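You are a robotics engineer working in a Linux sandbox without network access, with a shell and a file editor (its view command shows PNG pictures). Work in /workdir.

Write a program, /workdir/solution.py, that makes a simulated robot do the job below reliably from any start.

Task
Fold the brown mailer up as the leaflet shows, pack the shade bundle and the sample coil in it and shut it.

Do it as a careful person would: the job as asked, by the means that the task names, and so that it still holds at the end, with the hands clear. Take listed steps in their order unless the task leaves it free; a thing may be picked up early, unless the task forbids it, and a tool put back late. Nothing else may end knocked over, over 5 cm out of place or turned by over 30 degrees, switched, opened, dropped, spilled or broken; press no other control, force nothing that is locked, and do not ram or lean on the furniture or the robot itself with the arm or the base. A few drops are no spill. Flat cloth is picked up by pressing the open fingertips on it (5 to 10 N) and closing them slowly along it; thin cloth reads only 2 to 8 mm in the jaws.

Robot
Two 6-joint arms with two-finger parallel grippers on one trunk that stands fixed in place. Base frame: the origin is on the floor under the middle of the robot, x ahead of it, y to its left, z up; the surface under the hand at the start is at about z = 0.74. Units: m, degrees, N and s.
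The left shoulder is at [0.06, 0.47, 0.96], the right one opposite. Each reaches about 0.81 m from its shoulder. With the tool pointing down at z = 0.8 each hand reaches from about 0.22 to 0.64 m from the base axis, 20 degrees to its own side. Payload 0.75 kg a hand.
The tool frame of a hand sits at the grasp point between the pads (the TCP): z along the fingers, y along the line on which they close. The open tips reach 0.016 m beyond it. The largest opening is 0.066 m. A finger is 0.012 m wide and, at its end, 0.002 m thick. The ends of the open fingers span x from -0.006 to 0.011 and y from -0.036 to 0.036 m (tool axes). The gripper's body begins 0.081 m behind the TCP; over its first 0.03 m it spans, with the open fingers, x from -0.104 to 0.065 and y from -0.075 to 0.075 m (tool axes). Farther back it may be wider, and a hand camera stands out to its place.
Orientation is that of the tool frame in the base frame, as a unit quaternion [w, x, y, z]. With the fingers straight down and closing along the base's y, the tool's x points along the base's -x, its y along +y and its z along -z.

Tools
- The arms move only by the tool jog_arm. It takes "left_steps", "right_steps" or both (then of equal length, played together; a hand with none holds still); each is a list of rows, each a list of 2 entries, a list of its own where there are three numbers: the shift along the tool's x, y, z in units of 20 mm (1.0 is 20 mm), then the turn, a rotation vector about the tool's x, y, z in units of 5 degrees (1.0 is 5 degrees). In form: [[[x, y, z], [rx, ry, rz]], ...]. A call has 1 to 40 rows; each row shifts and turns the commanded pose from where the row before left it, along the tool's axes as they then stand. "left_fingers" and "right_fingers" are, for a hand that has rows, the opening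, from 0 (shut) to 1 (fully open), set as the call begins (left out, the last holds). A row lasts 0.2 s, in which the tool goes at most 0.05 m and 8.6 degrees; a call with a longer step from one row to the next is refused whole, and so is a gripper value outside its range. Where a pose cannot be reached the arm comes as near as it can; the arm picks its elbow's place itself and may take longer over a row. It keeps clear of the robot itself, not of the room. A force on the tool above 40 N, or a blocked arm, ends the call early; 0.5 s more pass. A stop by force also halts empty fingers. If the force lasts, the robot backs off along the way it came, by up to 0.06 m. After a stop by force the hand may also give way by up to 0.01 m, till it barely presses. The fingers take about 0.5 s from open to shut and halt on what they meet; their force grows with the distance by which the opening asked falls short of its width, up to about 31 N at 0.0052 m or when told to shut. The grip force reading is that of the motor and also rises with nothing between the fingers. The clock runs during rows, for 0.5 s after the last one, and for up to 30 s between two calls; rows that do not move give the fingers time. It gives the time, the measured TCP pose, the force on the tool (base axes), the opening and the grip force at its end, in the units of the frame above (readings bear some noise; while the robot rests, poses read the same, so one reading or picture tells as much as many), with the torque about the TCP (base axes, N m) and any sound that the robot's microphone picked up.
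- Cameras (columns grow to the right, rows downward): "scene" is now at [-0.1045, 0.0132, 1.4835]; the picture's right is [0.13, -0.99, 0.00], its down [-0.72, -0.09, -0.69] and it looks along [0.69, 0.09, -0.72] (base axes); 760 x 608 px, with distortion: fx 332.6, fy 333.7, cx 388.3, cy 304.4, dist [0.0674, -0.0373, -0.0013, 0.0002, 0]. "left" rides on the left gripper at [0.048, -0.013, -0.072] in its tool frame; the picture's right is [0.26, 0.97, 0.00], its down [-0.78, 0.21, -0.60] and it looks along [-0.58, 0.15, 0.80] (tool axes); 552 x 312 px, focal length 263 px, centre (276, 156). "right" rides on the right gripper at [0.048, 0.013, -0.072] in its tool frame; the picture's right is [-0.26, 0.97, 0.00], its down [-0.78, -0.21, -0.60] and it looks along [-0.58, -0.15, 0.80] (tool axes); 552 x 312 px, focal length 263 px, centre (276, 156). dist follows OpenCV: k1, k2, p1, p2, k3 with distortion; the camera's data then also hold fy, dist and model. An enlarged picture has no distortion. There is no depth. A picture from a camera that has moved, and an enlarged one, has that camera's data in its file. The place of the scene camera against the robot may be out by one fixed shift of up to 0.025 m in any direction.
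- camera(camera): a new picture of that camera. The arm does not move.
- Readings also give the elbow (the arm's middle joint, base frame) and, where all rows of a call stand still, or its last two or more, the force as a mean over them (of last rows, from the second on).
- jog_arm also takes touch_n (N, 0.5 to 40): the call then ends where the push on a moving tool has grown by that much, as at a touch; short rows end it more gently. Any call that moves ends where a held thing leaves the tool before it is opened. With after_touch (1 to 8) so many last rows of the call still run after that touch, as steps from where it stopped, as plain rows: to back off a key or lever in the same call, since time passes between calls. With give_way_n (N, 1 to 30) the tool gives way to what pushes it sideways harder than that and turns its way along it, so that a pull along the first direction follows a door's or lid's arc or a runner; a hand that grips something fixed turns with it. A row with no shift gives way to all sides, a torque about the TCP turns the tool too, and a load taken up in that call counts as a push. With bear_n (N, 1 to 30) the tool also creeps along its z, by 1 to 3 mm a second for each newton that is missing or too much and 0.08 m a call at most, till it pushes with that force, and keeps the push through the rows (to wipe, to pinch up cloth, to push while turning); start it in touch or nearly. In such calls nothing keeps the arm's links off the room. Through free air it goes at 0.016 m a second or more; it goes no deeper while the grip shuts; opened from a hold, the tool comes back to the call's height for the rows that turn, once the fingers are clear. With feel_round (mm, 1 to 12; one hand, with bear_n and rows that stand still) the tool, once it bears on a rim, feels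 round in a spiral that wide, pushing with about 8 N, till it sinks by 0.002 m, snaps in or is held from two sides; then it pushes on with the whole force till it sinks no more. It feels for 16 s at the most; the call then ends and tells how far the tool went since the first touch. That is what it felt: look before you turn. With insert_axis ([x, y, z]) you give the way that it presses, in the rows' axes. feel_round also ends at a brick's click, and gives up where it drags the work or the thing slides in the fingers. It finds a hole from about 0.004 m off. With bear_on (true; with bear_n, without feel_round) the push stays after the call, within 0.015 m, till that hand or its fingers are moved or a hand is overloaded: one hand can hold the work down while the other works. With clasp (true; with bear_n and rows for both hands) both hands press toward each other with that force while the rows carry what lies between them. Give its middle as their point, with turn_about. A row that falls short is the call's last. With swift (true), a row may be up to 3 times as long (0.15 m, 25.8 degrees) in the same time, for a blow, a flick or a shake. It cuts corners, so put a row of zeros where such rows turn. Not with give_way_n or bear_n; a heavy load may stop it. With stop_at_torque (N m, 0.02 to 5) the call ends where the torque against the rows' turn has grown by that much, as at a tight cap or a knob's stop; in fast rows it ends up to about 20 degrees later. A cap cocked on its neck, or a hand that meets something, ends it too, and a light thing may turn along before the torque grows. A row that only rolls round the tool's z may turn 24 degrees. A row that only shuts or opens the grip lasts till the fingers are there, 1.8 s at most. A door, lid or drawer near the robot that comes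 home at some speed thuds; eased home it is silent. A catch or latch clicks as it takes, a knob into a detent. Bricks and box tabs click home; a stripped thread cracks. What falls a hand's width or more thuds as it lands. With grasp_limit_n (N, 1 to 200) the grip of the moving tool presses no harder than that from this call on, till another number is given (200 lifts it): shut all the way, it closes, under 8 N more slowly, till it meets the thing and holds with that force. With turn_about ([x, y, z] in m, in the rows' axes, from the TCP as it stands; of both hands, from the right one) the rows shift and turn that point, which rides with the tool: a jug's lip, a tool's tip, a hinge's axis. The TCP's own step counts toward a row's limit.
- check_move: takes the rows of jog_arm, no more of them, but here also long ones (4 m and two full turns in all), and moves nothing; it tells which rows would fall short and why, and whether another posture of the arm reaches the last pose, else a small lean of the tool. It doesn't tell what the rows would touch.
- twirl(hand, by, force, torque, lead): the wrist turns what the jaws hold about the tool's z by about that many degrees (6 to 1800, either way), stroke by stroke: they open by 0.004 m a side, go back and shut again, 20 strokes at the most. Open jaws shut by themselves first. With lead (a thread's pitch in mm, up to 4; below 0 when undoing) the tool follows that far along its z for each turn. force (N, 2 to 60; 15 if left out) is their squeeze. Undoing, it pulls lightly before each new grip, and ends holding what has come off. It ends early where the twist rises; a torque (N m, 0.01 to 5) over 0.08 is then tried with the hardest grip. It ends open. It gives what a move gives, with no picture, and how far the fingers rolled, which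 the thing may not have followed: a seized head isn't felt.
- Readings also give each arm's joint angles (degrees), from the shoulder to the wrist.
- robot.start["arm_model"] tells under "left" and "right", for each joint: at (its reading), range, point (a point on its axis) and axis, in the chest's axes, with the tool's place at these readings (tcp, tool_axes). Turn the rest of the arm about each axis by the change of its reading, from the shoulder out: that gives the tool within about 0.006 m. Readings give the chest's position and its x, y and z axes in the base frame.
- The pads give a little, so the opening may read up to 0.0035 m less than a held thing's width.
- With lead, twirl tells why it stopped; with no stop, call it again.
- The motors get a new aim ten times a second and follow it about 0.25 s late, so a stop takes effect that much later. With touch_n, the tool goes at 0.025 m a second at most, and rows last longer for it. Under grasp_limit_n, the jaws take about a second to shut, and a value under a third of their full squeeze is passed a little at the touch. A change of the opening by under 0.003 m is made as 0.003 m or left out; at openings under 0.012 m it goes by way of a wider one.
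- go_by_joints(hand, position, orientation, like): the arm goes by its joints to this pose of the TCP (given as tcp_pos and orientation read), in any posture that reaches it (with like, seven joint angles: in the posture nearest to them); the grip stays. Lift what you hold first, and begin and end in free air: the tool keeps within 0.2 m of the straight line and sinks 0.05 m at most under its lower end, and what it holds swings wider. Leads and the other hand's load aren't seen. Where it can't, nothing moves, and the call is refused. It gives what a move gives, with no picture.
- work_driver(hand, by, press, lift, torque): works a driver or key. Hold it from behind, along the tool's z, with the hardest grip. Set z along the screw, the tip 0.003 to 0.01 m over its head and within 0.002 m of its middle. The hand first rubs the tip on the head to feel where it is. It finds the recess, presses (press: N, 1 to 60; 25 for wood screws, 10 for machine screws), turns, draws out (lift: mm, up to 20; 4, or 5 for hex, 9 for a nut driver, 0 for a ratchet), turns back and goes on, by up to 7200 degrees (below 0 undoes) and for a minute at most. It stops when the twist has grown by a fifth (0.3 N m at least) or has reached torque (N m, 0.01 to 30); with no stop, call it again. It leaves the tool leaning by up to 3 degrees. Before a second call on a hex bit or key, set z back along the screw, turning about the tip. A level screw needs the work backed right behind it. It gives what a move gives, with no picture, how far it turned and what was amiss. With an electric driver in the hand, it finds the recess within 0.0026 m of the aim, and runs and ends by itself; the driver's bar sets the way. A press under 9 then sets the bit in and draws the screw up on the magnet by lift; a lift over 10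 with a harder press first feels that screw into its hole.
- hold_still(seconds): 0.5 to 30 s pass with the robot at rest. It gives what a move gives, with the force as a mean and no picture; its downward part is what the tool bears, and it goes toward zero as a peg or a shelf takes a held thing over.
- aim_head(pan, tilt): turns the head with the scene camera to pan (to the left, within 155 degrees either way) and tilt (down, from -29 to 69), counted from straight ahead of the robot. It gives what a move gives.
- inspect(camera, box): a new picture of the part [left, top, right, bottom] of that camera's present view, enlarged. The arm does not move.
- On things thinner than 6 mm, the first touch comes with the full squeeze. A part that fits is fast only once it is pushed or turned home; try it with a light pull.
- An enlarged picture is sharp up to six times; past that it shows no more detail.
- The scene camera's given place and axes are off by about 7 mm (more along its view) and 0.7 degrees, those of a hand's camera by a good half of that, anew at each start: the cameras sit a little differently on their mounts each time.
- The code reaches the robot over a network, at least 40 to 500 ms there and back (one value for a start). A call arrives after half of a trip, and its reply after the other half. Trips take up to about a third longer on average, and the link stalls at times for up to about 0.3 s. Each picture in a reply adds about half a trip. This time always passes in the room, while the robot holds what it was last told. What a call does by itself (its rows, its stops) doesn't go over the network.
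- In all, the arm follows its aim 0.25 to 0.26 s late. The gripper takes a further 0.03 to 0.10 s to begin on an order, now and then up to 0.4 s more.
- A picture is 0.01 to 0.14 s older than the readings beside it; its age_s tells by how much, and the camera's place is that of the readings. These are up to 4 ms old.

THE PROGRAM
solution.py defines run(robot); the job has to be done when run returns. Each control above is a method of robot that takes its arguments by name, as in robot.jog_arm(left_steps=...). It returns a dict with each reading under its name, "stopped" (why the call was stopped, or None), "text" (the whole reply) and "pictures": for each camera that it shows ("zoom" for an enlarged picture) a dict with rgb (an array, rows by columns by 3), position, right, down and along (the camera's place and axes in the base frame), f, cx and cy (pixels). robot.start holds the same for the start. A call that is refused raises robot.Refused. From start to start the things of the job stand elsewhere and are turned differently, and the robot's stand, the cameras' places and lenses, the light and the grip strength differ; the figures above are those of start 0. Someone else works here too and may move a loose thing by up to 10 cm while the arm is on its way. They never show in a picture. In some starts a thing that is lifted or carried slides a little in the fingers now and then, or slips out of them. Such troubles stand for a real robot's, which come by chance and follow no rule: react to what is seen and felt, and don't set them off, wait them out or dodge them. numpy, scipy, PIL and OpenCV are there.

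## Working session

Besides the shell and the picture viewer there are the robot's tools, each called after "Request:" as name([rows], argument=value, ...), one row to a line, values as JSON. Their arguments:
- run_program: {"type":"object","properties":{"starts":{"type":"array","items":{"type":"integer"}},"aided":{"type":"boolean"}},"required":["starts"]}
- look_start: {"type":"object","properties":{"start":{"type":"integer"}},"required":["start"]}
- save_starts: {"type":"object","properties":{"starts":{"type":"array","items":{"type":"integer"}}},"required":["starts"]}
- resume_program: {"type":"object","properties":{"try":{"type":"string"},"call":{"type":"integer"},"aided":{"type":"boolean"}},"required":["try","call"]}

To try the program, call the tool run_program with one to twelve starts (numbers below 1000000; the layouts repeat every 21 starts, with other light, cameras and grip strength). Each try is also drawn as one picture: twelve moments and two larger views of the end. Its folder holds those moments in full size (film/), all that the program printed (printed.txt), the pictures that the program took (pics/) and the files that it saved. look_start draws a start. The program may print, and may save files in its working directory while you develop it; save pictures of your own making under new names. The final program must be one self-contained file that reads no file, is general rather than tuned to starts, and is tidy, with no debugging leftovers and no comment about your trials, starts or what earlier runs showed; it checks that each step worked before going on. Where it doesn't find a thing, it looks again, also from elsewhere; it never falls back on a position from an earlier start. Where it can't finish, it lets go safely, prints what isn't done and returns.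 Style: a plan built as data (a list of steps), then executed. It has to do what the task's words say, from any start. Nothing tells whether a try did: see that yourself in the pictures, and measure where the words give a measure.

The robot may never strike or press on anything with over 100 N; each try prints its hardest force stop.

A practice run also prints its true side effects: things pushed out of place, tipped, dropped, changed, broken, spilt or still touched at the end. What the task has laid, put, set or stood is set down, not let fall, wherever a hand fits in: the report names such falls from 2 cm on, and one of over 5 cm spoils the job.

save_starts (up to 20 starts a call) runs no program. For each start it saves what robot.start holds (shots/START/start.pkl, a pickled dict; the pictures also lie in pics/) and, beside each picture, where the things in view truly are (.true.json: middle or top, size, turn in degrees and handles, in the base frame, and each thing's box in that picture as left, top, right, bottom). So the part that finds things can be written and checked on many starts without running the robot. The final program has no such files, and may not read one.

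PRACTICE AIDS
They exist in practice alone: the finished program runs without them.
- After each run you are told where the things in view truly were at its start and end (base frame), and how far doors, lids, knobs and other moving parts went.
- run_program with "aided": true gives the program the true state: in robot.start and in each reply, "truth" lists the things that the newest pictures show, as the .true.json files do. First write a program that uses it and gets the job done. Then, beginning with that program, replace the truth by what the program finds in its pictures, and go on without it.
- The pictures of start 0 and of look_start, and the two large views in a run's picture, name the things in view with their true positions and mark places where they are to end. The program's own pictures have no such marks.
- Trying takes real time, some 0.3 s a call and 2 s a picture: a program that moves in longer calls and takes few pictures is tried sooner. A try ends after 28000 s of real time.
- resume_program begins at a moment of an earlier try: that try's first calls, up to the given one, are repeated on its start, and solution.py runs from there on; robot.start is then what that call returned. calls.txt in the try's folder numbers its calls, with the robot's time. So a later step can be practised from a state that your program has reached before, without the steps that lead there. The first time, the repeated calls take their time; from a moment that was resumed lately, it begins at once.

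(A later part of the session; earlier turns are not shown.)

```bash
cd /workdir && ls && cat dev/final.sh && wc -l src/*.py && for s in 111 118 119; do echo "=== $s"; grep -v '^ ' runs/106_start$s/log.txt | cut -c1-170 | head -80; done
```

```text
dev
last.sh
log.sh
pics
runs
shots
solution.py
src
start0
#!/bin/bash
cd /workdir; cat src/[a-g]_*.py > solution.py; python3 -m pyflakes solution.py 2>/dev/null; python3 -c "import ast;ast.parse(open('solution.py').read())"; awk 'length>140{print FILENAME":"NR": "length}' solution.py; wc -l solution.py
   56 src/a_base.py
  249 src/b_arm.py
  116 src/c_model.py
  338 src/d_see.py
   88 src/e_job.py
  646 src/f_steps.py
   97 src/g_plan.py
 1590 total
=== 111
== 0 find the blank
== 6 calibrate the arms
~[7] l [ 12 -46 139] e[ 1 0 -1] F[ 1 -6 0] M(385,10,-161.6) 
~[8] l [ 12 -45 139] e[ 1 1 -1] F[ 1 -5 0] M(385,10,-161.6) 
~[10] l [ 20 -16 71] e[0 1 1] F[0 1 2] M(385,10,-161.6) 
~[11] l [ 20 -17 70] e[0 1 0] F[-1 1 3] M(385,10,-161.6) 
~[13] l [ 5 -33 70] e[1 1 0] F[-3 8 -2] M(385,10,-161.6) 
~[14] l [ 5 -33 70] e[0 0 0] F[-2 8 -2] M(385,10,-161.6) 
~[16] l [ 43 -46 70] e[0 0 0] F[-2 7 -1] M(385,10,-161.6) 
~[17] l [ 43 -46 70] e[0 0 0] F[-2 8 -2] M(385,10,-161.6) 
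~[19] l [ 6 -33 60] e[1 0 0] F[-3 5 -4] M(385,10,-161.6) 
~[20] l [ 6 -33 60] e[1 0 0] F[-2 4 -3] M(385,10,-161.6) 
~[22] l [ 19 -123 69] e[ 2 -1 -1] F[ 0 0 -3] M(385,10,-161.6) 
~[23] l [ 19 -123 69] e[ 1 -1 -1] F[ 0 -1 -3] M(385,10,-161.6) 
~[25] l [ -53 -320 230] e[-1 0 0] F[-4 3 2] M(385,10,-161.0) 
~[26] r [ 43 48 140] e[ 0 -1 0] F[ 6 4 -1] M(385,10,-161.6) 
~[27] r [ 43 48 140] e[ 0 -1 0] F[ 5 3 -1] M(385,10,-161.6) 
~[29] r [34 21 70] e[0 0 0] F[ 0 -2 1] M(385,10,-161.6) 
~[30] r [34 21 69] e[ 1 0 -1] F[-1 -1 2] M(385,10,-161.6) 
~[32] r [30 42 69] e[ 0 -1 -1] F[-5 -4 -2] M(385,10,-161.6) 
~[33] r [30 42 69] e[ 0 -1 -1] F[-5 -3 -2] M(385,10,-161.6) 
~[35] r [68 30 69] e[ 0 0 -1] F[-5 -5 -1] M(385,10,-161.6) 
~[36] r [68 30 70] e[0 0 0] F[-5 -4 -2] M(385,10,-161.6) 
~[38] r [30 43 59] e[ 0 0 -1] F[-5 -2 -3] M(385,10,-161.6) 
~[39] r [30 43 59] e[ 0 0 -1] F[-3 -1 -2] M(385,10,-161.6) 
~[41] r [ 94 104 70] e[ 0 -1 0] F[-1 -1 -4] M(385,10,-161.0) 
~[42] r [ 94 104 71] e[-1 -1 1] F[-2 -1 -3] M(385,10,-161.0) 
~[44] r [162 303 230] e[-1 0 0] F[-4 0 0] M(385,10,-161.0) 
~[47] r [156 302 230] e[0 1 0] F[-4 -1 1] M(381,5,-161.2) 
[48] look 0.97 e(-0.0 0.1 -0.0)  M(381,5,-161.2) 
== 48 move the bundle out of the way
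~[49] l [-105 -465 232] e[0 1 2] F[-4 2 1] r [204 443 230] e[-1 0 0] F[-4 2 1] M(381,5,-161.2) 
~[51] r [ 58 370 105] e[ 0 -1 -2] F[4 0 1] M(381,5,-161.8) 
~[53] r [ 35 389 7] e[ 1 -1 0] F[0 0 3] M(381,5,-161.8) 
~[54] r [ 37 389 5] e[ 3 0 -2] F[0 0 4] M(381,5,-161.8) 
~[55] r [ 38 389 16] e[ 4 0 -3] F[ 0 0 -3] M(381,5,-161.8) 
~[56] r [-23 401 15] e[ 1 -2 0] F[ 6 -1 1] M(381,5,-161.8) 
~[57] r [-25 402 7] e[ 0 -1 0] F[0 0 0] M(381,5,-161.8) 
~[58] r [-23 402 5] e[ 1 -1 -2] F[4 0 1] M(381,5,-161.8) 
~[59] r [-25 404 67] e[0 1 0] F[-1 -1 -3] M(381,5,-161.8) 
~[60] l [ -56 -324 230] e[1 0 0] F[ 4 -3 0] r [155 300 230] e[-1 -1 0] F[-4 1 0] M(381,5,-161.2) 
[61] look 0.97 e(-0.1 0.1 -0.0)  M(381,5,-161.2) 
== 61 move the bundle out of the way
~[62] l [-105 -465 231] e[-1 0 1] F[-5 1 1] r [204 442 229] e[-1 -1 -1] F[-4 1 1] M(381,5,-161.2) 
~[64] l [ -57 -324 229] e[ 0 0 -1] F[ 3 -4 -1] r [155 301 230] e[-1 0 0] F[ 4 1 -2] M(381,5,-161.2) 
[65] look 0.97 e(0.0 0.1 -0.0)  M(381,5,-161.2) 
== 65 move the coil out of the way
~[66] l [-106 -465 232] e[-1 0 2] F[-4 1 0] r [203 443 229] e[-2 0 -1] F[-4 2 0] M(381,5,-161.2) 
~[68] l [-100 -244 107] e[ 1 -2 0] F[ 3 -4 0] M(381,5,-161.8) 
~[70] l [-140 -231 7] e[1 0 0] F[1 1 2] M(381,5,-161.8) 
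~[71] l [-139 -233 6] e[ 1 -1 -1] F[1 0 4] M(381,5,-161.8) 
~[72] l [-140 -232 18] e[ 0 -1 -1] F[-2 1 -2] M(381,5,-161.8) 
~[73] l [-209 -219 13] e[ 2 -1 -2] F[ 5 -3 2] M(381,5,-161.2) 
~[74] l [-209 -219 5] e[ 2 0 -2] F[ 1 -2 4] M(381,5,-161.2) 
~[75] l [-210 -218 5] e[ 1 0 -2] F[1 1 2] M(381,5,-161.2) 
~[76] l [-211 -220 64] e[ 0 -2 -3] F[ 1 1 -2] M(381,5,-161.2) 
~[77] l [ -57 -323 230] e[0 1 0] F[-4 3 1] r [156 300 230] e[ 0 -1 0] F[4 1 0] M(381,5,-161.2) 
[78] look 0.97 e(-0.0 0.1 -0.0)  M(381,5,-161.2) 
== 78 move the coil out of the way
~[79] l [-105 -466 230] e[0 0 0] F[-4 1 1] r [204 441 231] e[-1 -2 1] F[-4 1 1] M(381,5,-161.2) 
~[81] l [ -57 -324 229] e[-1 0 -1] F[ 3 -2 -2] r [156 302 229] e[-1 1 -1] F[ 3 1 -2] M(381,5,-161.2) 
[82] look 0.97 e(0.0 0.1 -0.0)  M(381,5,-161.2) 
== 82 lay the blank crosswise
~[83] l [ 1 -70 63] e[ 0 -1 -1] F[ 3 -6 1] r [ -1 170 62] e[ 1 0 -2] F[4 2 1] M(381,5,-161.8) 
~[84] l [-10 -78 82] e[ 1 0 -2] F[ 1 -1 -3] r [ 20 162 83] e[-1 2 -1] F[ 0 -1 -4] M(359,37,-172.2) 
~[85] l [ -12 -295 229] e[-1 0 -1] F[-3 2 0] r [ 78 359 230] e[-1 0 0] F[-4 -1 2] M(359,37,-172.2) 
[86] look 0.97 e(0.1 -0.2 0.4)  M(359,37,-172.2) 
== 86 lay the blank crosswise
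~[87] l [ 0 -71 64] e[-1 0 0] F[ 3 -5 2] r [ -1 169 64] e[ 0 -1 0] F[3 3 1] M(359,37,-172.2) 
~[88] l [ -8 -72 82] e[ 0 0 -2] F[ 0 -1 -4] r [ 4 169 82] e[ 0 0 -2] F[ 0 0 -3] M(356,44,-177.1) 
~[89] l [ 10 -287 229] e[-1 0 -1] F[-3 3 0] r [ 44 370 229] e[-1 -2 -1] F[-3 -2 1] M(356,44,-177.1) 
[90] look 0.97 e(-0.3 0.5 0.5)  M(356,44,-177.1) 
== 90 fold up the front wall
~[91] r [ 25 25 102] e[ 0 -1 -1] F[4 3 3] M(356,44,-177.1) 
~[92] r [26 23 6] e[ 0 -4 3] F[-1 2 16] M(357,45,-177.4) 
~[93] l [ 28 -120 40] e[ 1 -1 0] F[ 3 -4 0] r [26 23 6] e[ 0 -4 3] F[ 0 2 19] M(357,45,-177.4) 
~[94] l [ 29 -107 -1] e[ 1 0 -1] F[ 2 -17 -1] r [25 23 6] e[ 0 -3 3] F[ 1 6 21] M(357,45,-177.4) 
~[95] l [ 28 -106 14] e[ 1 -3 -6] F[ 5 -24 1] r [26 24 6] e[ 0 -3 3] F[ 1 7 22] M(357,45,-177.1) F=15
~[96] l [ 28 -92 39] e[ 1 -6 -5] F[ 7 -23 10] r [25 24 6] e[ 0 -3 3] F[ 0 7 22] M(357,45,-177.4) F=42
~[97] l [ 26 -105 65] e[-1 0 0] F[-3 5 -2] r [25 23 6] e[ 0 -3 3] F[-1 5 20] M(357,44,-177.4) F=17
=== 118
== 0 find the blank
== 6 calibrate the arms
~[7] l [-131 -41 139] e[-3 -2 -1] F[-3 -7 0] M(334,-81,-118.0) 
~[8] l [-130 -40 139] e[-3 -2 -1] F[-3 -5 1] M(334,-81,-118.0) 
~[10] l [-100 -26 70] e[ 1 -1 0] F[0 2 1] M(334,-81,-118.5) 
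~[11] l [-100 -26 69] e[ 1 0 -1] F[1 1 2] M(334,-81,-118.5) 
~[13] l [-122 -27 70] e[ 1 -1 0] F[ 4 7 -2] M(334,-81,-118.5) 
~[14] l [-123 -27 70] e[ 1 -1 0] F[ 3 6 -2] M(334,-81,-118.5) 
~[16] l [-105 -61 69] e[-1 0 -1] F[ 3 7 -2] M(334,-81,-118.5) 
~[17] l [-105 -61 69] e[-1 0 -1] F[ 3 6 -1] M(334,-81,-118.5) 
~[19] l [-122 -28 60] e[ 2 -2 0] F[ 2 5 -4] M(334,-81,-118.5) 
~[20] l [-122 -27 60] e[ 1 -1 0] F[ 1 4 -4] M(334,-81,-118.5) 
~[22] l [-174 -98 69] e[ 2 -1 -1] F[ 0 -1 -3] M(334,-81,-118.0) 
~[23] l [-174 -98 69] e[ 1 0 -1] F[ 0 -1 -3] M(334,-81,-118.0) 
~[25] l [-361 -197 229] e[ 0 0 -1] F[-1 4 1] M(334,-81,-118.0) 
~[26] r [-39 7 141] e[ 1 -1 1] F[ 8 -2 0] M(334,-81,-118.5) 
~[27] r [-39 7 140] e[ 1 -1 0] F[ 7 -1 0] M(334,-81,-118.5) 
~[29] r [-66 -6 69] e[ 0 0 -1] F[-1 0 2] M(334,-81,-118.5) 
~[30] r [-66 -6 69] e[ 0 0 -1] F[-1 1 1] M(334,-81,-118.5) 
~[32] r [-53 12 70] e[1 0 0] F[-6 1 -2] M(334,-81,-118.5) 
~[33] r [-52 12 70] e[1 0 0] F[-3 1 -2] M(334,-81,-118.5) 
~[35] r [-34 -23 69] e[ 1 0 -1] F[-7 1 -2] M(334,-81,-118.5) 
~[36] r [-33 -23 69] e[ 1 0 -1] F[-7 0 -2] M(334,-81,-118.5) 
~[38] r [-52 11 59] e[ 1 -1 -1] F[-5 1 -4] M(334,-81,-118.5) 
~[39] r [-52 11 59] e[ 1 -1 -1] F[-3 0 -4] M(334,-81,-118.5) 
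~[41] r [36 14 70] e[ 0 -1 0] F[-2 0 -3] M(334,-81,-118.5) 
~[42] r [36 14 71] e[-1 -1 1] F[-3 0 -2] M(334,-81,-118.5) 
~[44] r [221 112 230] e[ 0 -1 0] F[-3 3 0] M(334,-81,-118.0) 
~[47] l [-359 -208 230] e[-2 0 0] F[-1 5 0] M(338,-83,-119.1) 
[48] look 0.96 e(0.1 0.0 0.0)  M(338,-83,-119.1) 
== 48 move the bundle out of the way
~[49] l [-487 -281 229] e[ 1 0 -1] F[-1 4 1] r [350 185 231] e[ 0 -1 1] F[-2 4 0] M(338,-83,-119.1) 
~[51] r [238 162 107] e[ 1 -1 0] F[ 0 -1 2] M(338,-83,-119.1) 
~[53] r [218 188 8] e[1 0 1] F[-1 1 2] M(338,-83,-119.1) 
~[54] r [219 188 7] e[2 0 0] F[0 0 4] M(338,-83,-119.1) 
~[55] r [220 187 17] e[ 3 -1 -2] F[ 0 1 -4] M(338,-83,-119.1) 
~[56] r [147 303 13] e[ 1 0 -2] F[ 3 -4 2] M(338,-83,-119.6) 
~[57] r [147 304 8] e[1 0 1] F[ 3 -3 6] M(338,-83,-119.6) 
~[58] r [149 303 4] e[ 3 -1 -3] F[ 2 -3 2] M(338,-83,-119.6) 
~[59] r [147 303 66] e[ 1 -1 -1] F[-1 1 -4] M(338,-83,-119.6) 
~[60] l [-358 -210 229] e[-1 -2 -1] F[-1 -2 -1] r [219 112 229] e[ 0 -1 -1] F[-2 2 0] M(338,-83,-119.1) 
[61] look 0.96 e(0.1 0.0 0.0)  M(338,-83,-119.1) 
== 61 move the bundle out of the way
~[62] l [-486 -281 232] e[2 0 2] F[-2 3 1] r [350 185 229] e[-1 -1 -1] F[-2 4 -1] M(338,-83,-119.1) 
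~[64] l [-358 -209 233] e[-1 -1 3] F[ 0 -2 -1] r [220 113 231] e[0 0 1] F[ 1 -1 -1] M(338,-83,-119.1) 
[65] look 0.96 e(0.1 0.1 0.0)  M(338,-83,-119.1) 
== 65 move the coil out of the way
~[66] l [-487 -279 230] e[1 2 0] F[-2 4 1] r [350 186 231] e[-1 0 1] F[-2 4 0] M(338,-83,-119.1) 
~[68] l [-359 -209 231] e[-2 -1 1] F[ 0 -4 -2] r [219 113 233] e[-1 0 3] F[ 3 -2 -1] M(338,-83,-119.1) 
[69] look 0.96 e(0.1 0.1 0.0)  M(338,-83,-119.1) 
== 69 lay the blank crosswise
~[70] l [-14 -72 65] e[ 1 -2 1] F[-4 -5 0] r [ 1 169 65] e[ 1 -1 1] F[ 4 -2 1] M(338,-83,-119.1) 
~[71] l [-72 -68 73] e[ 0 0 -11] F[ 0 0 -2] r [ 25 154 72] e[ 1 1 -12] F[ 0 1 -3] M(330,27,-160.1) 
~[72] l [-71 -68 84] e[ 1 -1 0] F[ 1 -1 -3] r [ 25 154 82] e[ 1 1 -2] F[ 0 0 -3] M(330,27,-160.1) 
~[73] l [-103 -285 230] e[0 0 0] F[-2 4 1] r [122 335 228] e[ 0 -1 -2] F[-4 0 0] M(330,27,-160.1) 
[74] look 0.97 e(1.6 0.6 0.5)  M(330,27,-160.1) 
== 74 lay the blank crosswise
~[75] l [ 1 -71 65] e[-1 -2 1] F[ 1 -4 1] r [ 0 170 64] e[0 0 0] F[4 2 1] M(330,27,-160.1) 
~[76] l [-12 -71 84] e[0 0 0] F[ 0 0 -4] r [ 11 169 84] e[2 1 0] F[ 0 0 -3] M(354,43,-174.9) 
~[77] l [ -2 -287 229] e[-1 1 -1] F[-4 3 0] r [ 55 369 230] e[-1 0 0] F[-4 -3 0] M(354,43,-174.9) 
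[78] look 0.97 e(1.8 0.5 0.6)  M(354,43,-174.9) 
== 78 fold up the front wall
~[79] r [ 28 28 103] e[2 2 0] F[3 4 2] M(354,43,-174.9) 
~[80] r [27 28 5] e[0 1 2] F[-2 4 19] M(354,44,-175.0) 
~[81] l [ 27 -119 39] e[-1 0 -1] F[ 3 -4 1] r [27 28 5] e[0 1 2] F[-2 3 19] M(354,44,-175.0) 
~[82] l [ 29 -108 -1] e[ 1 -1 -1] F[ 0 -17 0] r [27 28 5] e[0 1 2] F[-1 6 21] M(354,44,-175.0) 
~[83] l [ 29 -106 15] e[ 1 -2 -4] F[ 4 -22 2] r [27 28 5] e[0 1 2] F[-1 6 21] M(354,44,-175.0) F=16
~[84] l [ 29 -93 39] e[ 1 -6 -5] F[ 5 -24 10] r [26 27 5] e[0 1 2] F[ 0 6 21] M(354,43,-175.3) F=43
~[85] l [ 30 -104 65] e[2 2 0] F[-3 4 -1] r [26 27 5] e[0 1 2] F[-2 5 20] M(354,43,-175.3) F=18
~[86] l [ 31 -141 45] e[ 1 0 -2] F[-3 2 -2] r [27 27 5] e[0 1 2] F[-1 5 19] M(354,43,-175.3) F=18
~[87] l [ 29 -106 8] e[ 1 -3 -2] F[ 4 -7 4] r [27 28 5] e[0 1 2] F[-1 5 19] M(354,44,-175.3) F=16
~[88] l [ 30 -16 32] e[ 2 0 -1] F[ 3 -10 7] r [27 28 5] e[0 2 2] F[-1 5 20] M(355,43,-175.6) F=140 Lfe=-11 Rfe=-11
~[89] l [ 31 -14 31] e[ 2 0 -1] F[ 3 -11 10] r [27 28 5] e[0 2 2] F[-2 6 21] M(355,43,-175.6) F=143 Lfe=-17 Rfe=-17
~[92] l [ 28 -71 42] e[-1 1 -1] F[-3 4 -2] r [27 27 5] e[0 1 2] F[-2 5 20] M(355,43,-175.6) F=88 Lfe=-14 Rfe=-14
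~[93] l [ 30 -94 102] e[0 1 0] F[-2 2 -3] r [27 27 5] e[0 1 2] F[-1 6 19] M(355,43,-175.6) F=88 Lfe=-14 Rfe=-14
~[94] r [ 28 59 130] e[ 1 -1 3] F[-1 -1 -2] M(355,43,-175.6) F=88 Lfe=-14 Rfe=-14
~[95] l [ 4 -289 228] e[ 2 0 -2] F[-1 2 -2] r [ 52 369 229] e[-1 0 -1] F[-4 -1 0] M(355,43,-175.6) F=88 Lfe=-14 Rfe=-14
[96] look 0.89 e(1.3 0.7 0.5) F~79 M(355,43,-175.6) F=88 Lfe=-14 Rfe=-14
== 96 lift the back wall
~[97] l [ 2 -56 133] e[0 2 0] F[ 3 -5 0] M(355,43,-175.6) F=88 Lfe=-14 Rfe=-14
=== 119
== 0 find the blank
== 6 calibrate the arms
~[7] l [103 36 140] e[1 1 0] F[ 8 1 -1] M(446,-15,123.9) 
~[8] l [103 36 140] e[1 1 0] F[8 1 0] M(446,-15,123.9) 
~[10] l [78 52 70] e[1 0 0] F[2 0 1] M(446,-15,123.9) 
~[11] l [78 52 69] e[ 1 0 -1] F[3 0 1] M(446,-15,123.9) 
~[13] l [88 33 70] e[0 1 0] F[-3 -1 -2] M(446,-15,123.9) 
~[14] l [88 33 70] e[0 1 0] F[-4 -1 -2] M(446,-15,123.9) 
~[16] l [111 65 69] e[ 0 0 -1] F[-6 0 -2] M(446,-15,124.0) 
~[17] l [111 65 69] e[ 0 0 -1] F[-5 0 -3] M(446,-15,124.0) 
~[19] l [88 33 60] e[0 1 0] F[-5 -1 -4] M(446,-15,123.9) 
~[20] l [88 33 60] e[0 1 0] F[-4 -1 -4] M(446,-15,123.9) 
~[22] l [177 21 69] e[ 0 0 -1] F[ 1 1 -3] M(446,-15,124.0) 
~[23] l [176 20 70] e[0 0 0] F[-2 -1 -3] M(446,-15,124.0) 
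~[25] l [351 -95 230] e[0 0 0] F[-5 -3 1] M(446,-15,123.9) 
~[26] r [ 17 93 139] e[-2 2 -1] F[-3 8 0] M(446,-15,123.9) 
~[27] r [ 17 92 139] e[-2 1 -1] F[-3 7 0] M(446,-15,123.9) 
~[29] r [45 74 70] e[1 0 0] F[ 0 -2 2] M(446,-15,124.0) 
~[30] r [45 74 70] e[1 0 0] F[1 0 1] M(446,-15,124.0) 
~[32] r [23 78 69] e[ 1 1 -1] F[ 3 -7 -1] M(446,-15,123.9) 
~[33] r [22 78 70] e[0 1 0] F[ 3 -4 -3] M(446,-15,123.9) 
~[35] r [ 43 110 70] e[-1 -1 0] F[ 2 -6 -2] M(446,-15,123.9) 
~[36] r [ 43 110 70] e[-1 0 0] F[ 1 -4 -3] M(446,-15,123.9) 
~[38] r [23 77 60] e[2 0 0] F[ 1 -6 -3] M(446,-15,123.9) 
~[39] r [23 77 59] e[ 1 0 -1] F[ 1 -5 -4] M(446,-15,123.9) 
~[41] r [-21 156 69] e[ 1 1 -1] F[ 1 0 -2] M(446,-15,123.9) 
~[42] r [-22 156 70] e[1 1 0] F[ 1 0 -3] M(446,-15,123.9) 
~[44] r [-197 272 230] e[0 0 0] F[-1 -5 0] M(446,-15,123.9) 
[47] look 0.97 e(-0.0 0.1 -0.0)  M(444,-18,123.5) 
== 47 move the bundle out of the way
~[48] l [ 478 -180 230] e[0 0 0] F[-3 -5 1] r [-322 350 230] e[ 0 -1 0] F[-3 -4 1] M(444,-18,123.6) 
~[50] r [-259 241 108] e[0 1 1] F[1 4 1] M(444,-18,123.6) 
~[52] r [-284 224 7] e[0 0 0] F[ 0 -1 1] M(444,-18,123.6) 
~[53] r [-285 225 6] e[ 0 2 -1] F[0 0 4] M(444,-18,123.6) 
~[54] r [-284 227 17] e[ 1 3 -2] F[ 0 0 -3] M(444,-18,123.6) 
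~[55] r [-348 130 14] e[ 1 1 -1] F[3 5 1] M(444,-18,123.6) 
~[56] r [-349 129 6] e[-1 0 -1] F[1 1 2] M(444,-18,123.6) 
~[57] r [-349 129 5] e[ 0 0 -2] F[-1 -1 1] M(444,-18,123.6) 
~[58] r [-348 130 66] e[ 0 1 -1] F[ 1 1 -3] M(444,-18,123.6) 
~[59] l [353 -97 231] e[-1 0 1] F[ 3 0 -2] r [-197 267 230] e[-1 -1 0] F[-1 -4 1] M(444,-18,123.5) 
[60] look 0.97 e(-0.1 0.1 -0.0)  M(444,-18,123.5) 
== 60 move the bundle out of the way
~[61] l [ 478 -181 230] e[0 0 0] F[-2 -4 0] r [-322 351 230] e[-1 0 0] F[-3 -3 1] M(444,-18,123.6) 
~[63] l [354 -97 231] e[1 0 1] F[ 4 2 -2] r [-197 268 230] e[0 0 0] F[ 0 4 -1] M(444,-18,123.5) 
[64] look 0.97 e(-0.1 0.0 -0.0)  M(444,-18,123.5) 
== 64 move the coil out of the way
~[65] l [ 478 -181 229] e[-1 0 -1] F[-3 -3 1] r [-320 350 230] e[ 1 -1 0] F[-3 -4 0] M(444,-18,123.6) 
~[67] l [ 251 -164 108] e[0 1 1] F[5 3 0] M(444,-18,123.5) 
~[69] l [ 238 -195 6] e[ 4 1 -1] F[1 1 2] M(444,-18,123.5) 
~[70] l [ 237 -195 5] e[ 3 1 -2] F[1 2 4] M(444,-18,123.5) 
~[71] l [ 239 -194 16] e[ 5 1 -3] F[ 0 0 -3] M(444,-18,123.5) 
~[72] l [ 214 -219 15] e[1 1 0] F[6 3 2] M(444,-18,123.5) 
~[73] l [ 212 -220 7] e[ 0 -1 0] F[0 0 3] M(444,-18,123.5) 
~[74] l [ 213 -219 6] e[ 1 0 -1] F[0 0 2] M(444,-18,123.5) 
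~[75] l [ 214 -220 65] e[ 1 0 -2] F[ 0 1 -3] M(444,-18,123.5) 
~[76] l [353 -96 230] e[-1 0 0] F[-4 -2 0] r [-198 268 230] e[-1 0 0] F[ 1 4 -1] M(444,-18,123.5) 
[77] look 0.97 e(-0.1 0.0 -0.0)  M(444,-18,123.5) 
== 77 move the coil out of the way
~[78] l [ 478 -180 230] e[0 1 0] F[-2 -4 0] r [-321 350 231] e[ 0 -1 1] F[-2 -3 0] M(444,-18,123.6) 
~[80] l [355 -97 230] e[2 0 0] F[ 4 2 -1] r [-197 267 229] e[-1 0 -1] F[ 0 4 -1] M(444,-18,123.5) 
[81] look 0.96 e(-0.1 -0.0 -0.0)  M(444,-18,123.5) 
== 81 lay the blank crosswise
~[82] l [ 61 -53 64] e[2 2 0] F[7 1 0] r [-59 155 65] e[1 0 1] F[0 4 1] M(444,-18,123.5) 
~[83] l [104 -30 83] e[ 1 -1 -1] F[ 0 1 -4] r [-70 141 82] e[ 0 1 -2] F[-1 0 -3] M(391,44,164.1) 
~[84] l [ 137 -260 229] e[ 2 0 -1] F[-1 1 -1] r [-41 375 229] e[-1 -2 -1] F[-3 -4 1] M(391,44,164.6) 
[85] look 0.97 e(-0.4 0.0 -0.5)  M(391,44,164.6) 
== 85 lay the blank crosswise
~[86] l [ 1 -70 64] e[2 0 0] F[ 6 -3 0] r [ 0 170 64] e[1 0 0] F[3 4 1] M(391,44,164.1) 
~[87] l [ 22 -68 83] e[ 1 -1 -1] F[-1 1 -3] r [-10 171 83] e[ 1 0 -1] F[-1 1 -3] M(372,46,172.6) 
~[88] l [ 78 -275 229] e[ 0 1 -1] F[-5 2 0] r [ -8 378 229] e[-1 -1 -1] F[-4 -2 1] M(372,46,172.6) 
[89] look 0.97 e(-0.6 -0.0 -0.2)  M(372,46,172.6) 
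== 89 lay the blank crosswise
~[90] l [ 2 -69 64] e[3 1 0] F[ 4 -3 0] r [ 1 171 63] e[ 1 1 -1] F[3 5 0] M(372,46,172.5) 
~[91] l [ 11 -69 83] e[ 1 -1 -1] F[ 1 0 -3] r [ -1 171 83] e[ 0 0 -1] F[ 0 0 -3] M(367,46,177.5) 
~[92] l [ 48 -281 229] e[-1 1 -1] F[-5 2 1] r [ 19 376 230] e[-2 -2 0] F[-4 -4 2] M(367,46,177.6) 
[93] look 0.97 e(-0.9 0.4 -0.2)  M(367,46,177.6) 
== 93 fold up the front wall
~[94] r [ 25 25 102] e[ 1 0 -1] F[4 5 2] M(367,46,177.5) 
~[95] r [24 24 6] e[ 0 -1 3] F[-1 5 20] M(367,46,177.5) 
~[96] l [ 25 -120 39] e[ 2 0 -1] F[ 3 -4 1] r [24 25 6] e[ 0 -1 3] F[ 0 3 20] M(367,47,177.5) 
```

```bash
cd /workdir && cat src/a_base.py src/b_arm.py src/c_model.py
```

```text
"""Folds the brown mailer as its leaflet shows, packs the shade bundle and the sample coil, and shuts it."""
import re
from collections import Counter, namedtuple
from functools import partial
from itertools import groupby

import cv2
import numpy as np
from scipy.optimize import least_squares
from scipy.spatial.transform import Rotation

TABLE = .74
UP = np.array([0, 0, 1.])
SIDES = ('left', 'right')


class Trouble(Exception):
    """A step did not go as planned."""


def unit(v):
    return np.asarray(v, float) / np.linalg.norm(v)


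def turn(v):
    return Rotation.from_rotvec(v).as_matrix()


def rotvec(R):
    return Rotation.from_matrix(R).as_rotvec()


def sin(degrees):
    return np.sin(np.radians(degrees))


def cos(degrees):
    return np.cos(np.radians(degrees))


def wrap(degrees, period=360):
    return (degrees + period / 2) % period - period / 2


def tool(lean, tilt, face):
    """Tool axes for a hand that leans by tilt degrees toward the level direction lean, its camera side toward face."""
    return pointing(-UP * cos(tilt) - unit([*lean[:2], 0]) * sin(tilt), face)


def pointing(way, face):
    """Tool axes for fingers that point along way, the hand's camera side toward face."""
    z = unit(way)
    y = unit(np.cross(z, face))
    return np.column_stack([np.cross(y, z), y, z])


# ---------------------------------------------------------------- arms

TIP = np.array([.003, 0, .0165])
JOINTS = [0, 1, 3, 4, 5, 6]
# For each joint: how far it sags under the arm's weight, how far friction keeps it back, and its stiffness in N m / rad.
SAG = np.radians([0, 1.138, 1.081, 4.2, 2.7, 0])
FRICTION = np.radians([.247, .673, .40, .14, .1, .32])
STIFFNESS = np.array([80, 350, 270, 80, 80, 14.])


class Chain:
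    """Kinematics of one arm, from the robot's arm model."""

    def __init__(self, start, side):
        model = start['arm_model'][side]
        chest, origin = np.array(start['chest axes']).T, np.array(start['chest position'])
        self.zero, self.limits = np.radians(model['at'])[JOINTS], np.radians(model['range'])[JOINTS]
        self.points = np.array(model['point'])[JOINTS] @ chest.T + origin
        self.axes = np.array([unit(chest @ model['axis'][j]) for j in JOINTS])
        self.tcp = chest @ model['tcp'] + origin
        self.tool = turn(rotvec(chest @ np.array(model['tool_axes']).T))

    def forward(self, q):
        """TCP, tool axes, and the joints' points and axes."""
        R, t, points, axes = np.eye(3), np.zeros(3), [], []
        for point, axis, step in zip(self.points, self.axes, turn(self.axes * (q - self.zero)[:, None])):
            points.append(R @ point + t)
            axes.append(R @ axis)
            R, t = R @ step, t + R @ (point - step @ point)
        return R @ self.tcp + t, R @ self.tool, np.array(points), np.array(axes)

    def inverse(self, p, R, q):
        """Joint angles near q for a TCP pose, or None."""
        for _ in range(60):
            p1, R1, points, axes = self.forward(q)
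            error = np.r_[p - p1, .2 * rotvec(R @ R1.T)]
            if np.linalg.norm(error) < 1e-4:
                return q
            J = np.r_[np.cross(axes, p1 - points).T, .2 * axes.T]
            step = np.linalg.solve(J.T @ J + 2e-5 * np.eye(6), J.T @ error)
            q = np.clip(q + step * min(1, .4 / np.abs(step).max()), *self.limits.T)
        return None

    def posture(self, p, R):
        """Joint angles for a TCP pose with the elbow up and the wrist bent down, or None."""
        for forearm, roll in ((0, 0), (0, 130), (0, -130), (100, 0), (100, -130), (-100, 130), (-100, 0)):
            q = self.inverse(p, R, np.radians([40, 25, 80, forearm, 60, roll]))
            if q is not None and q[4] > 0:
                return q
        return None

    def weight(self, q):
        """The torque that the arm's weight puts on each joint, in kg m."""
        p, R, points, axes = self.forward(q)
        torque = np.zeros(6)
        for centre, mass, n in ((points[2], .8, 2), (points[4], .6, 3), (p - R[:, 2] * .1, 1.2, 6)):
            torque[:n] -= mass * np.cross(axes[:n], centre - points[:n])[:, 2]
        return torque


class Arm:
    """Turns wanted fingertip poses and forces into rows, allowing for joint offsets, sag, friction and give."""

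    def __init__(self, start, side):
        self.side, self.chain = side, Chain(start, side)
        self.sign = 1 if side == 'left' else -1
        self.bias, self.point, self.opening, self.fist = np.zeros(6), TIP, 1., False
        self.read(start)
        self.rest(self.chain.forward(self.q - SAG * self.chain.weight(self.q))[:2])

    def read(self, reply):
        w, x, y, z = reply[self.side + '_orientation']
        self.reading = np.array(reply[self.side + '_tcp_pos']), Rotation.from_quat([x, y, z, w]).as_matrix()
        self.q = np.radians(reply[self.side + '_joint angles'])[JOINTS]
        self.force, self.gap = np.array(reply[self.side + '_ft_force']), reply[self.side + '_finger_gap']

    def rest(self, command):
        """Takes up planning from where the arm is, with the given pose as its standing command."""
        self.command, self.planned = command, self.q + self.bias
        self.push, self.give, self.drift = np.zeros(3), np.zeros(6), np.zeros(6)

    def corrected(self, reading, q, bias):
        """True TCP pose for a read one, given the joints' offsets."""
        p0, R0 = self.chain.forward(q)[:2]
        p1, R1 = self.chain.forward(q + bias)[:2]
        return reading[0] + p1 - p0, R1 @ R0.T @ reading[1]

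    @property
    def tip(self):
        p, R = self.corrected(self.reading, self.q, self.bias)
        return p + R @ self.point

    @property
    def aim(self):
        p, R = self.chain.forward(self.planned)[:2]
        return p + R @ self.point, R

    def finger(self, R, toward, gap):
        """Makes the fingertip that lies toward a direction the working point."""
        self.point = TIP + [0, np.sign(R[:, 1] @ toward) * gap / 2, 0]

    def row(self, q, push):
        """The pose to command for the arm to stand at q and exert push."""
        p, R, points, axes = self.chain.forward(q)
        give = np.cross(axes, p + R @ self.point - points) @ push / STIFFNESS
        self.drift = np.clip(self.drift + (q + give - self.planned - self.give) / np.radians(.1), -1, 1)
        self.planned, self.push, self.give = q, push, give
        weight = self.chain.weight(q)
        friction = FRICTION * [1, max(.4, abs(weight[1] - give[1] * STIFFNESS[1] / 12)), 1, 1, 1, 1]
        return self.chain.forward(q - self.bias - SAG * weight + friction * self.drift + give)[:2]

    def steps(self, poses):
        """Rows of jog_arm that lead the command through poses."""
        rows = []
        for p, R in poses:
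            (p0, R0), self.command = self.command, (p, R)
            rows.append([(R0.T @ (p - p0) / .02).tolist(), (np.degrees(rotvec(R0.T @ R)) / 5).tolist()])
        return rows

    def length(self, p, R, push, step):
        """Rows that a straight move takes."""
        p0, R0 = self.aim
        return max(np.linalg.norm(p - p0) / step, np.linalg.norm(rotvec(R0.T @ R)) / np.radians(5),
                   np.linalg.norm(push - self.push) / 4)

    def line(self, p, R, push, count):
        (p0, R0), push0, rows = self.aim, self.push, []
        for k in np.arange(1, count + 1) / count:
            Rk = R0 @ turn(rotvec(R0.T @ R) * k)
            q = self.chain.inverse(p0 + (p - p0) * k - Rk @ self.point, Rk, self.planned)
            if q is None or np.abs(q - self.planned).max() > .4:
                raise Trouble(f'the {self.side} arm cannot follow its path')
            rows.append(self.row(q, push0 + (push - push0) * k))
        return rows

    def swing(self, p, R):
        """Rows that bring the hand to a pose by its joints, never lower than the ends of the move."""
        goal, start = self.chain.posture(p - R @ self.point, R), self.planned
        if goal is None:
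            raise Trouble(f'the {self.side} arm cannot reach its place')
        floor, poses = min(p[2], self.aim[0][2]), []
        for k in np.linspace(0, 1, 81)[1:]:
            q = start + (goal - start) * k
            pk, Rk = self.chain.forward(q)[:2]
            lifted = self.chain.inverse(pk + UP * max(0, floor - (pk + Rk @ self.point)[2]), Rk, q)
            poses.append(q if lifted is None else lifted)
        rows = []
        for q, after in zip(poses, poses[1:] + [None]):
            (p0, R0), (p1, R1) = self.chain.forward(self.planned)[:2], self.chain.forward(q if after is None else after)[:2]
            if after is None or np.linalg.norm(p1 - p0) > .03 or np.linalg.norm(rotvec(R0.T @ R1)) > np.radians(7):
                rows.append(self.row(q, np.zeros(3)))
        return rows


class Rig:
    """Both arms. A waypoint is (fingertip place, tool axes) or (fingertip place, tool axes, force to exert)."""

    def __init__(self, robot):
        self.robot, self.heard, self.carrier = robot, '', None
        self.arms = {side: Arm(robot.start, side) for side in SIDES}

    def call(self, name, **arguments):
        try:
            reply = getattr(self.robot, name)(**arguments)
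        except self.robot.Refused as refusal:
            raise Trouble(f'{name} was refused: {refusal}')
        if 'left_tcp_pos' in reply:
            for arm in self.arms.values():
                arm.read(reply)
        self.heard += reply['text']
        return reply

    def play(self, poses, grip, pause=0, **options):
        """Commands the poses row by row. A brushed flap that leaves the fingers ends a call, but not the move."""
        count, done, moving = max(len(own) for own in poses.values()) + pause, 0, list(poses)
        poses = {arm: (poses.get(arm) or [arm.command]) for arm in self.arms.values()}
        while done < count:
            arguments = {}
            for arm in moving:
                padded = poses[arm] + poses[arm][-1:] * count
                arguments[arm.side + '_steps'] = arm.steps(padded[done:min(done + 40, count)])
                if arm in grip:
                    arm.opening, arm.fist = float(grip[arm]), False
                    arguments[arm.side + '_fingers'] = arm.opening
            stopped = self.call('jog_arm', **arguments, **options)['stopped']
            if not stopped:
                done += 40
            elif 'left the tool' in stopped and not self.carrier:
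                row = re.search(r'row (\d+)', stopped)
                done = min(done + int(row.group(1)), count - 1) if row else count - 1
                for arm, own in poses.items():
                    arm.command = own[min(max(done - 1, 0), len(own) - 1)]
                self.anchor(*poses)
            else:
                self.halt(f'a move was stopped: {stopped}')

    def plan(self, make, grip, pause=0):
        """Plays the rows that make() gives; if they cannot be made, the arms' plans stay as they were."""
        before = [(arm, dict(vars(arm))) for arm in self.arms.values()]
        try:
            rows = make()
        except Trouble:
            for arm, state in before:
                vars(arm).update(state)
            raise
        self.play(rows, grip or {}, pause)

    def move(self, ways, step=.02, grip=None, pause=0):
        """Leads one arm or both, in time with each other, along straight lines through their waypoints."""
        def make():
            rows = {arm: [] for arm in ways}
            for points in zip(*ways.values()):
                points = [(p, R, push[0] if push else np.zeros(3)) for p, R, *push in points]
                count = int(max(arm.length(*w, step) for arm, w in zip(ways, points))) + 1
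                for arm, w in zip(ways, points):
                    rows[arm] += arm.line(*w, count)
            return rows
        self.plan(make, grip, pause)

    def swing(self, poses, grip=None):
        """Takes one hand or both to poses in free air. Fingers that shut on the way make an empty fist."""
        self.plan(lambda: {arm: arm.swing(np.asarray(p, float), R) for arm, (p, R) in poses.items()}, grip)
        for arm in grip or ():
            arm.fist = arm.opening == 0
        self.anchor(*(arm for arm in poses if np.linalg.norm(arm.tip - arm.aim[0]) > .006))

    def send(self, arm):
        p, R = arm.command
        x, y, z, w = Rotation.from_matrix(R).as_quat().tolist()
        return self.call('go_by_joints', hand=arm.side, position=p.tolist(), orientation=[w, x, y, z],
                         like=np.degrees(np.insert(arm.q, 2, 0)).tolist())

    def anchor(self, *arms):
        """Sends the planned commands as absolute poses, so that later rows start from known ones. A stop voids both."""
        for _ in range(3):
            if not any(self.send(arm)['stopped'] for arm in arms):
                return
            arms = self.arms.values()
        self.halt('an arm does not get to its place')

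    def halt(self, reason):
        for arm in self.arms.values():
            arm.rest(arm.reading)
        raise Trouble(reason)

    def grip(self, openings, limit=200):
        self.play({arm: [] for arm in openings}, openings, 4 if limit == 200 else 8, grasp_limit_n=limit)


# ---------------------------------------------------------------- the mailer

CARD = .0028
PLACE = ['x', 'y', 'yaw']

# Size, height at which the colour's outline lies, and the floor that a good gets in the mailer: the coil goes on the bundle.
Good = namedtuple('Good', 'width length level floor')
GOODS = {'bundle': Good(.041, .11, .017, CARD), 'coil': Good(.054, .054, .01, CARD + .017)}


def mirrored(half):
    return half + [(-x, y) for x, y in half[::-1]]


def panel_table():
    """Panels of the flat blank in mm: name -> (parent, point on the crease, outward direction, outline)."""
    ear = [(90, 55), (133.3, 55.2), (137, 58.8), (137, 91.6), (112.5, 106.6), (90, 107.9)]
    wing = [(82.2, 113.6), (88, 114), (97, 116.7), (105.7, 122.3), (115.3, 131.5), (123.4, 141.9), (131.8, 154.6),
            (131.8, 185.3), (82.2, 202.9)]
    tuck = [(77.5, 210), (77.5, 242), (74, 252), (68.6, 257.6), (62.4, 260.5), (56, 261.7)]
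    panels = {
        'base': (None, None, None, mirrored([(93.3, -51.5), (93.3, 51.5)])),
        'front': ('base', (0, -51.5), (0, -1), mirrored([(4, -99), (9, -103), (10.5, -109.5), (90, -109.5), (90, -51.5)])),
        'back': ('base', (0, 51.5), (0, 1), mirrored([(90, 51.5), (90, 110.3)])),
        'lid': ('back', (0, 110.3), (0, 1), mirrored([(82.2, 110.3), (82.2, 210)])),
        'tuck': ('lid', (0, 210), (0, 1), mirrored(tuck))}
    for s, side in ((-1, 'left'), (1, 'right')):
        for name, parent, x, outline in (
                ('front ear', 'front', 90, [(x, -y) for x, y in ear]),
                ('back ear', 'back', 90, ear),
                ('wing', 'lid', 82.2, wing),
                ('outer', 'base', 93.3, [(93.3, -52.2), (152.3, -52.2), (152.3, 52.2), (93.3, 52.2)]),
                ('top', side + ' outer', 152.3, [(152.3, -48.5), (159.1, -48.5), (159.1, 48.5), (152.3, 48.5)]),
                ('inner', side + ' top', 159.1, [(159.1, -48.5), (215.6, -45.7), (215.6, 45.7), (159.1, 48.5)])):
            panels[side + ' ' + name] = (parent, (s * x, 0), (s, 0), [(s * x, y) for x, y in outline])
    return panels


PANELS = panel_table()
FLAPS = [name for name in PANELS if name != 'base']
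HINGES = np.array([(*PANELS[name][1], 0) for name in FLAPS]) / 1e3
HINGE_AXES = np.cross([(*PANELS[name][2], 0) for name in FLAPS], UP)


class Mailer:
    """Place (x, y, yaw in degrees) and crease angles of the mailer. Its own x runs to its right, its y toward the lid."""

    def __init__(self, x, y, yaw, angles=()):
        self.state = {'x': x, 'y': y, 'yaw': yaw, **dict.fromkeys(FLAPS, 0.), **dict(angles)}

    def changed(self, changes):
        return Mailer(0, 0, 0, {**self.state, **changes})

    def plus(self, names, steps):
        return self.changed({name: self[name] + step for name, step in zip(names, steps)})

    def __getitem__(self, name):
        return self.state[name]

    @property
    def axes(self):
        return turn(UP * np.radians(self.state['yaw']))

    def at(self, x, y, z=0):
        """Base-frame point for mailer coordinates in mm, z counted from the table."""
        return np.array([self.state['x'], self.state['y'], TABLE]) + self.axes @ np.array([x, y, z]) / 1e3

    def local(self, point):
        return (point - self.at(0, 0)) @ self.axes * 1e3

    def way(self, x, y, z=0):
        """Base-frame vector for one in the mailer's axes."""
        return self.axes @ np.array([x, y, z], float)

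    def frames(self):
        """Rotation and shift that carry each panel's flat coordinates (m, from the card's middle) to the base frame."""
        out = {'base': (self.axes, self.at(0, 0) + UP * CARD / 2)}
        for name, point, fold in zip(FLAPS, HINGES, turn(HINGE_AXES * np.radians([[self[name]] for name in FLAPS]))):
            R, t = out[PANELS[name][0]]
            out[name] = (R @ fold, t + R @ (point - fold @ point))
        return out

    def on(self, panel, x, y, z=0):
        """Base-frame point for flat coordinates in mm that ride with a panel; z counts from its middle, inward."""
        R, t = self.frames()[panel]
        return t + R @ np.array([x, y, z]) / 1e3

    def along(self, panel, x, y, z=0):
        """Base-frame vector for one in a panel's own axes."""
        return self.frames()[panel][0] @ np.array([x, y, z], float)


def lies_at(mailer, goal, metres, degrees):
    return np.linalg.norm(mailer.at(0, 25) - goal.at(0, 25)) < metres and abs(wrap(mailer['yaw'] - goal['yaw'])) < degrees


class Crease:
    """A crease on the table: a point of it, and the level direction in which its panel lies when flat."""

    def __init__(self, point, out):
        self.point, self.out = point, out

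    def turned(self, angle):
        return turn(np.cross(self.out, UP) * np.radians(angle))

    def way(self, angle, along, across):
        """Vector with parts along the panel and across it, inward, when the panel stands at angle."""
        return self.turned(angle) @ (self.out * along + UP * across)

    def at(self, angle, along, across=0):
        return self.point + self.way(angle, along, across) / 1e3

    def angle(self, point):
        return np.degrees(np.arctan2((point - self.point) @ UP, (point - self.point) @ self.out))
```

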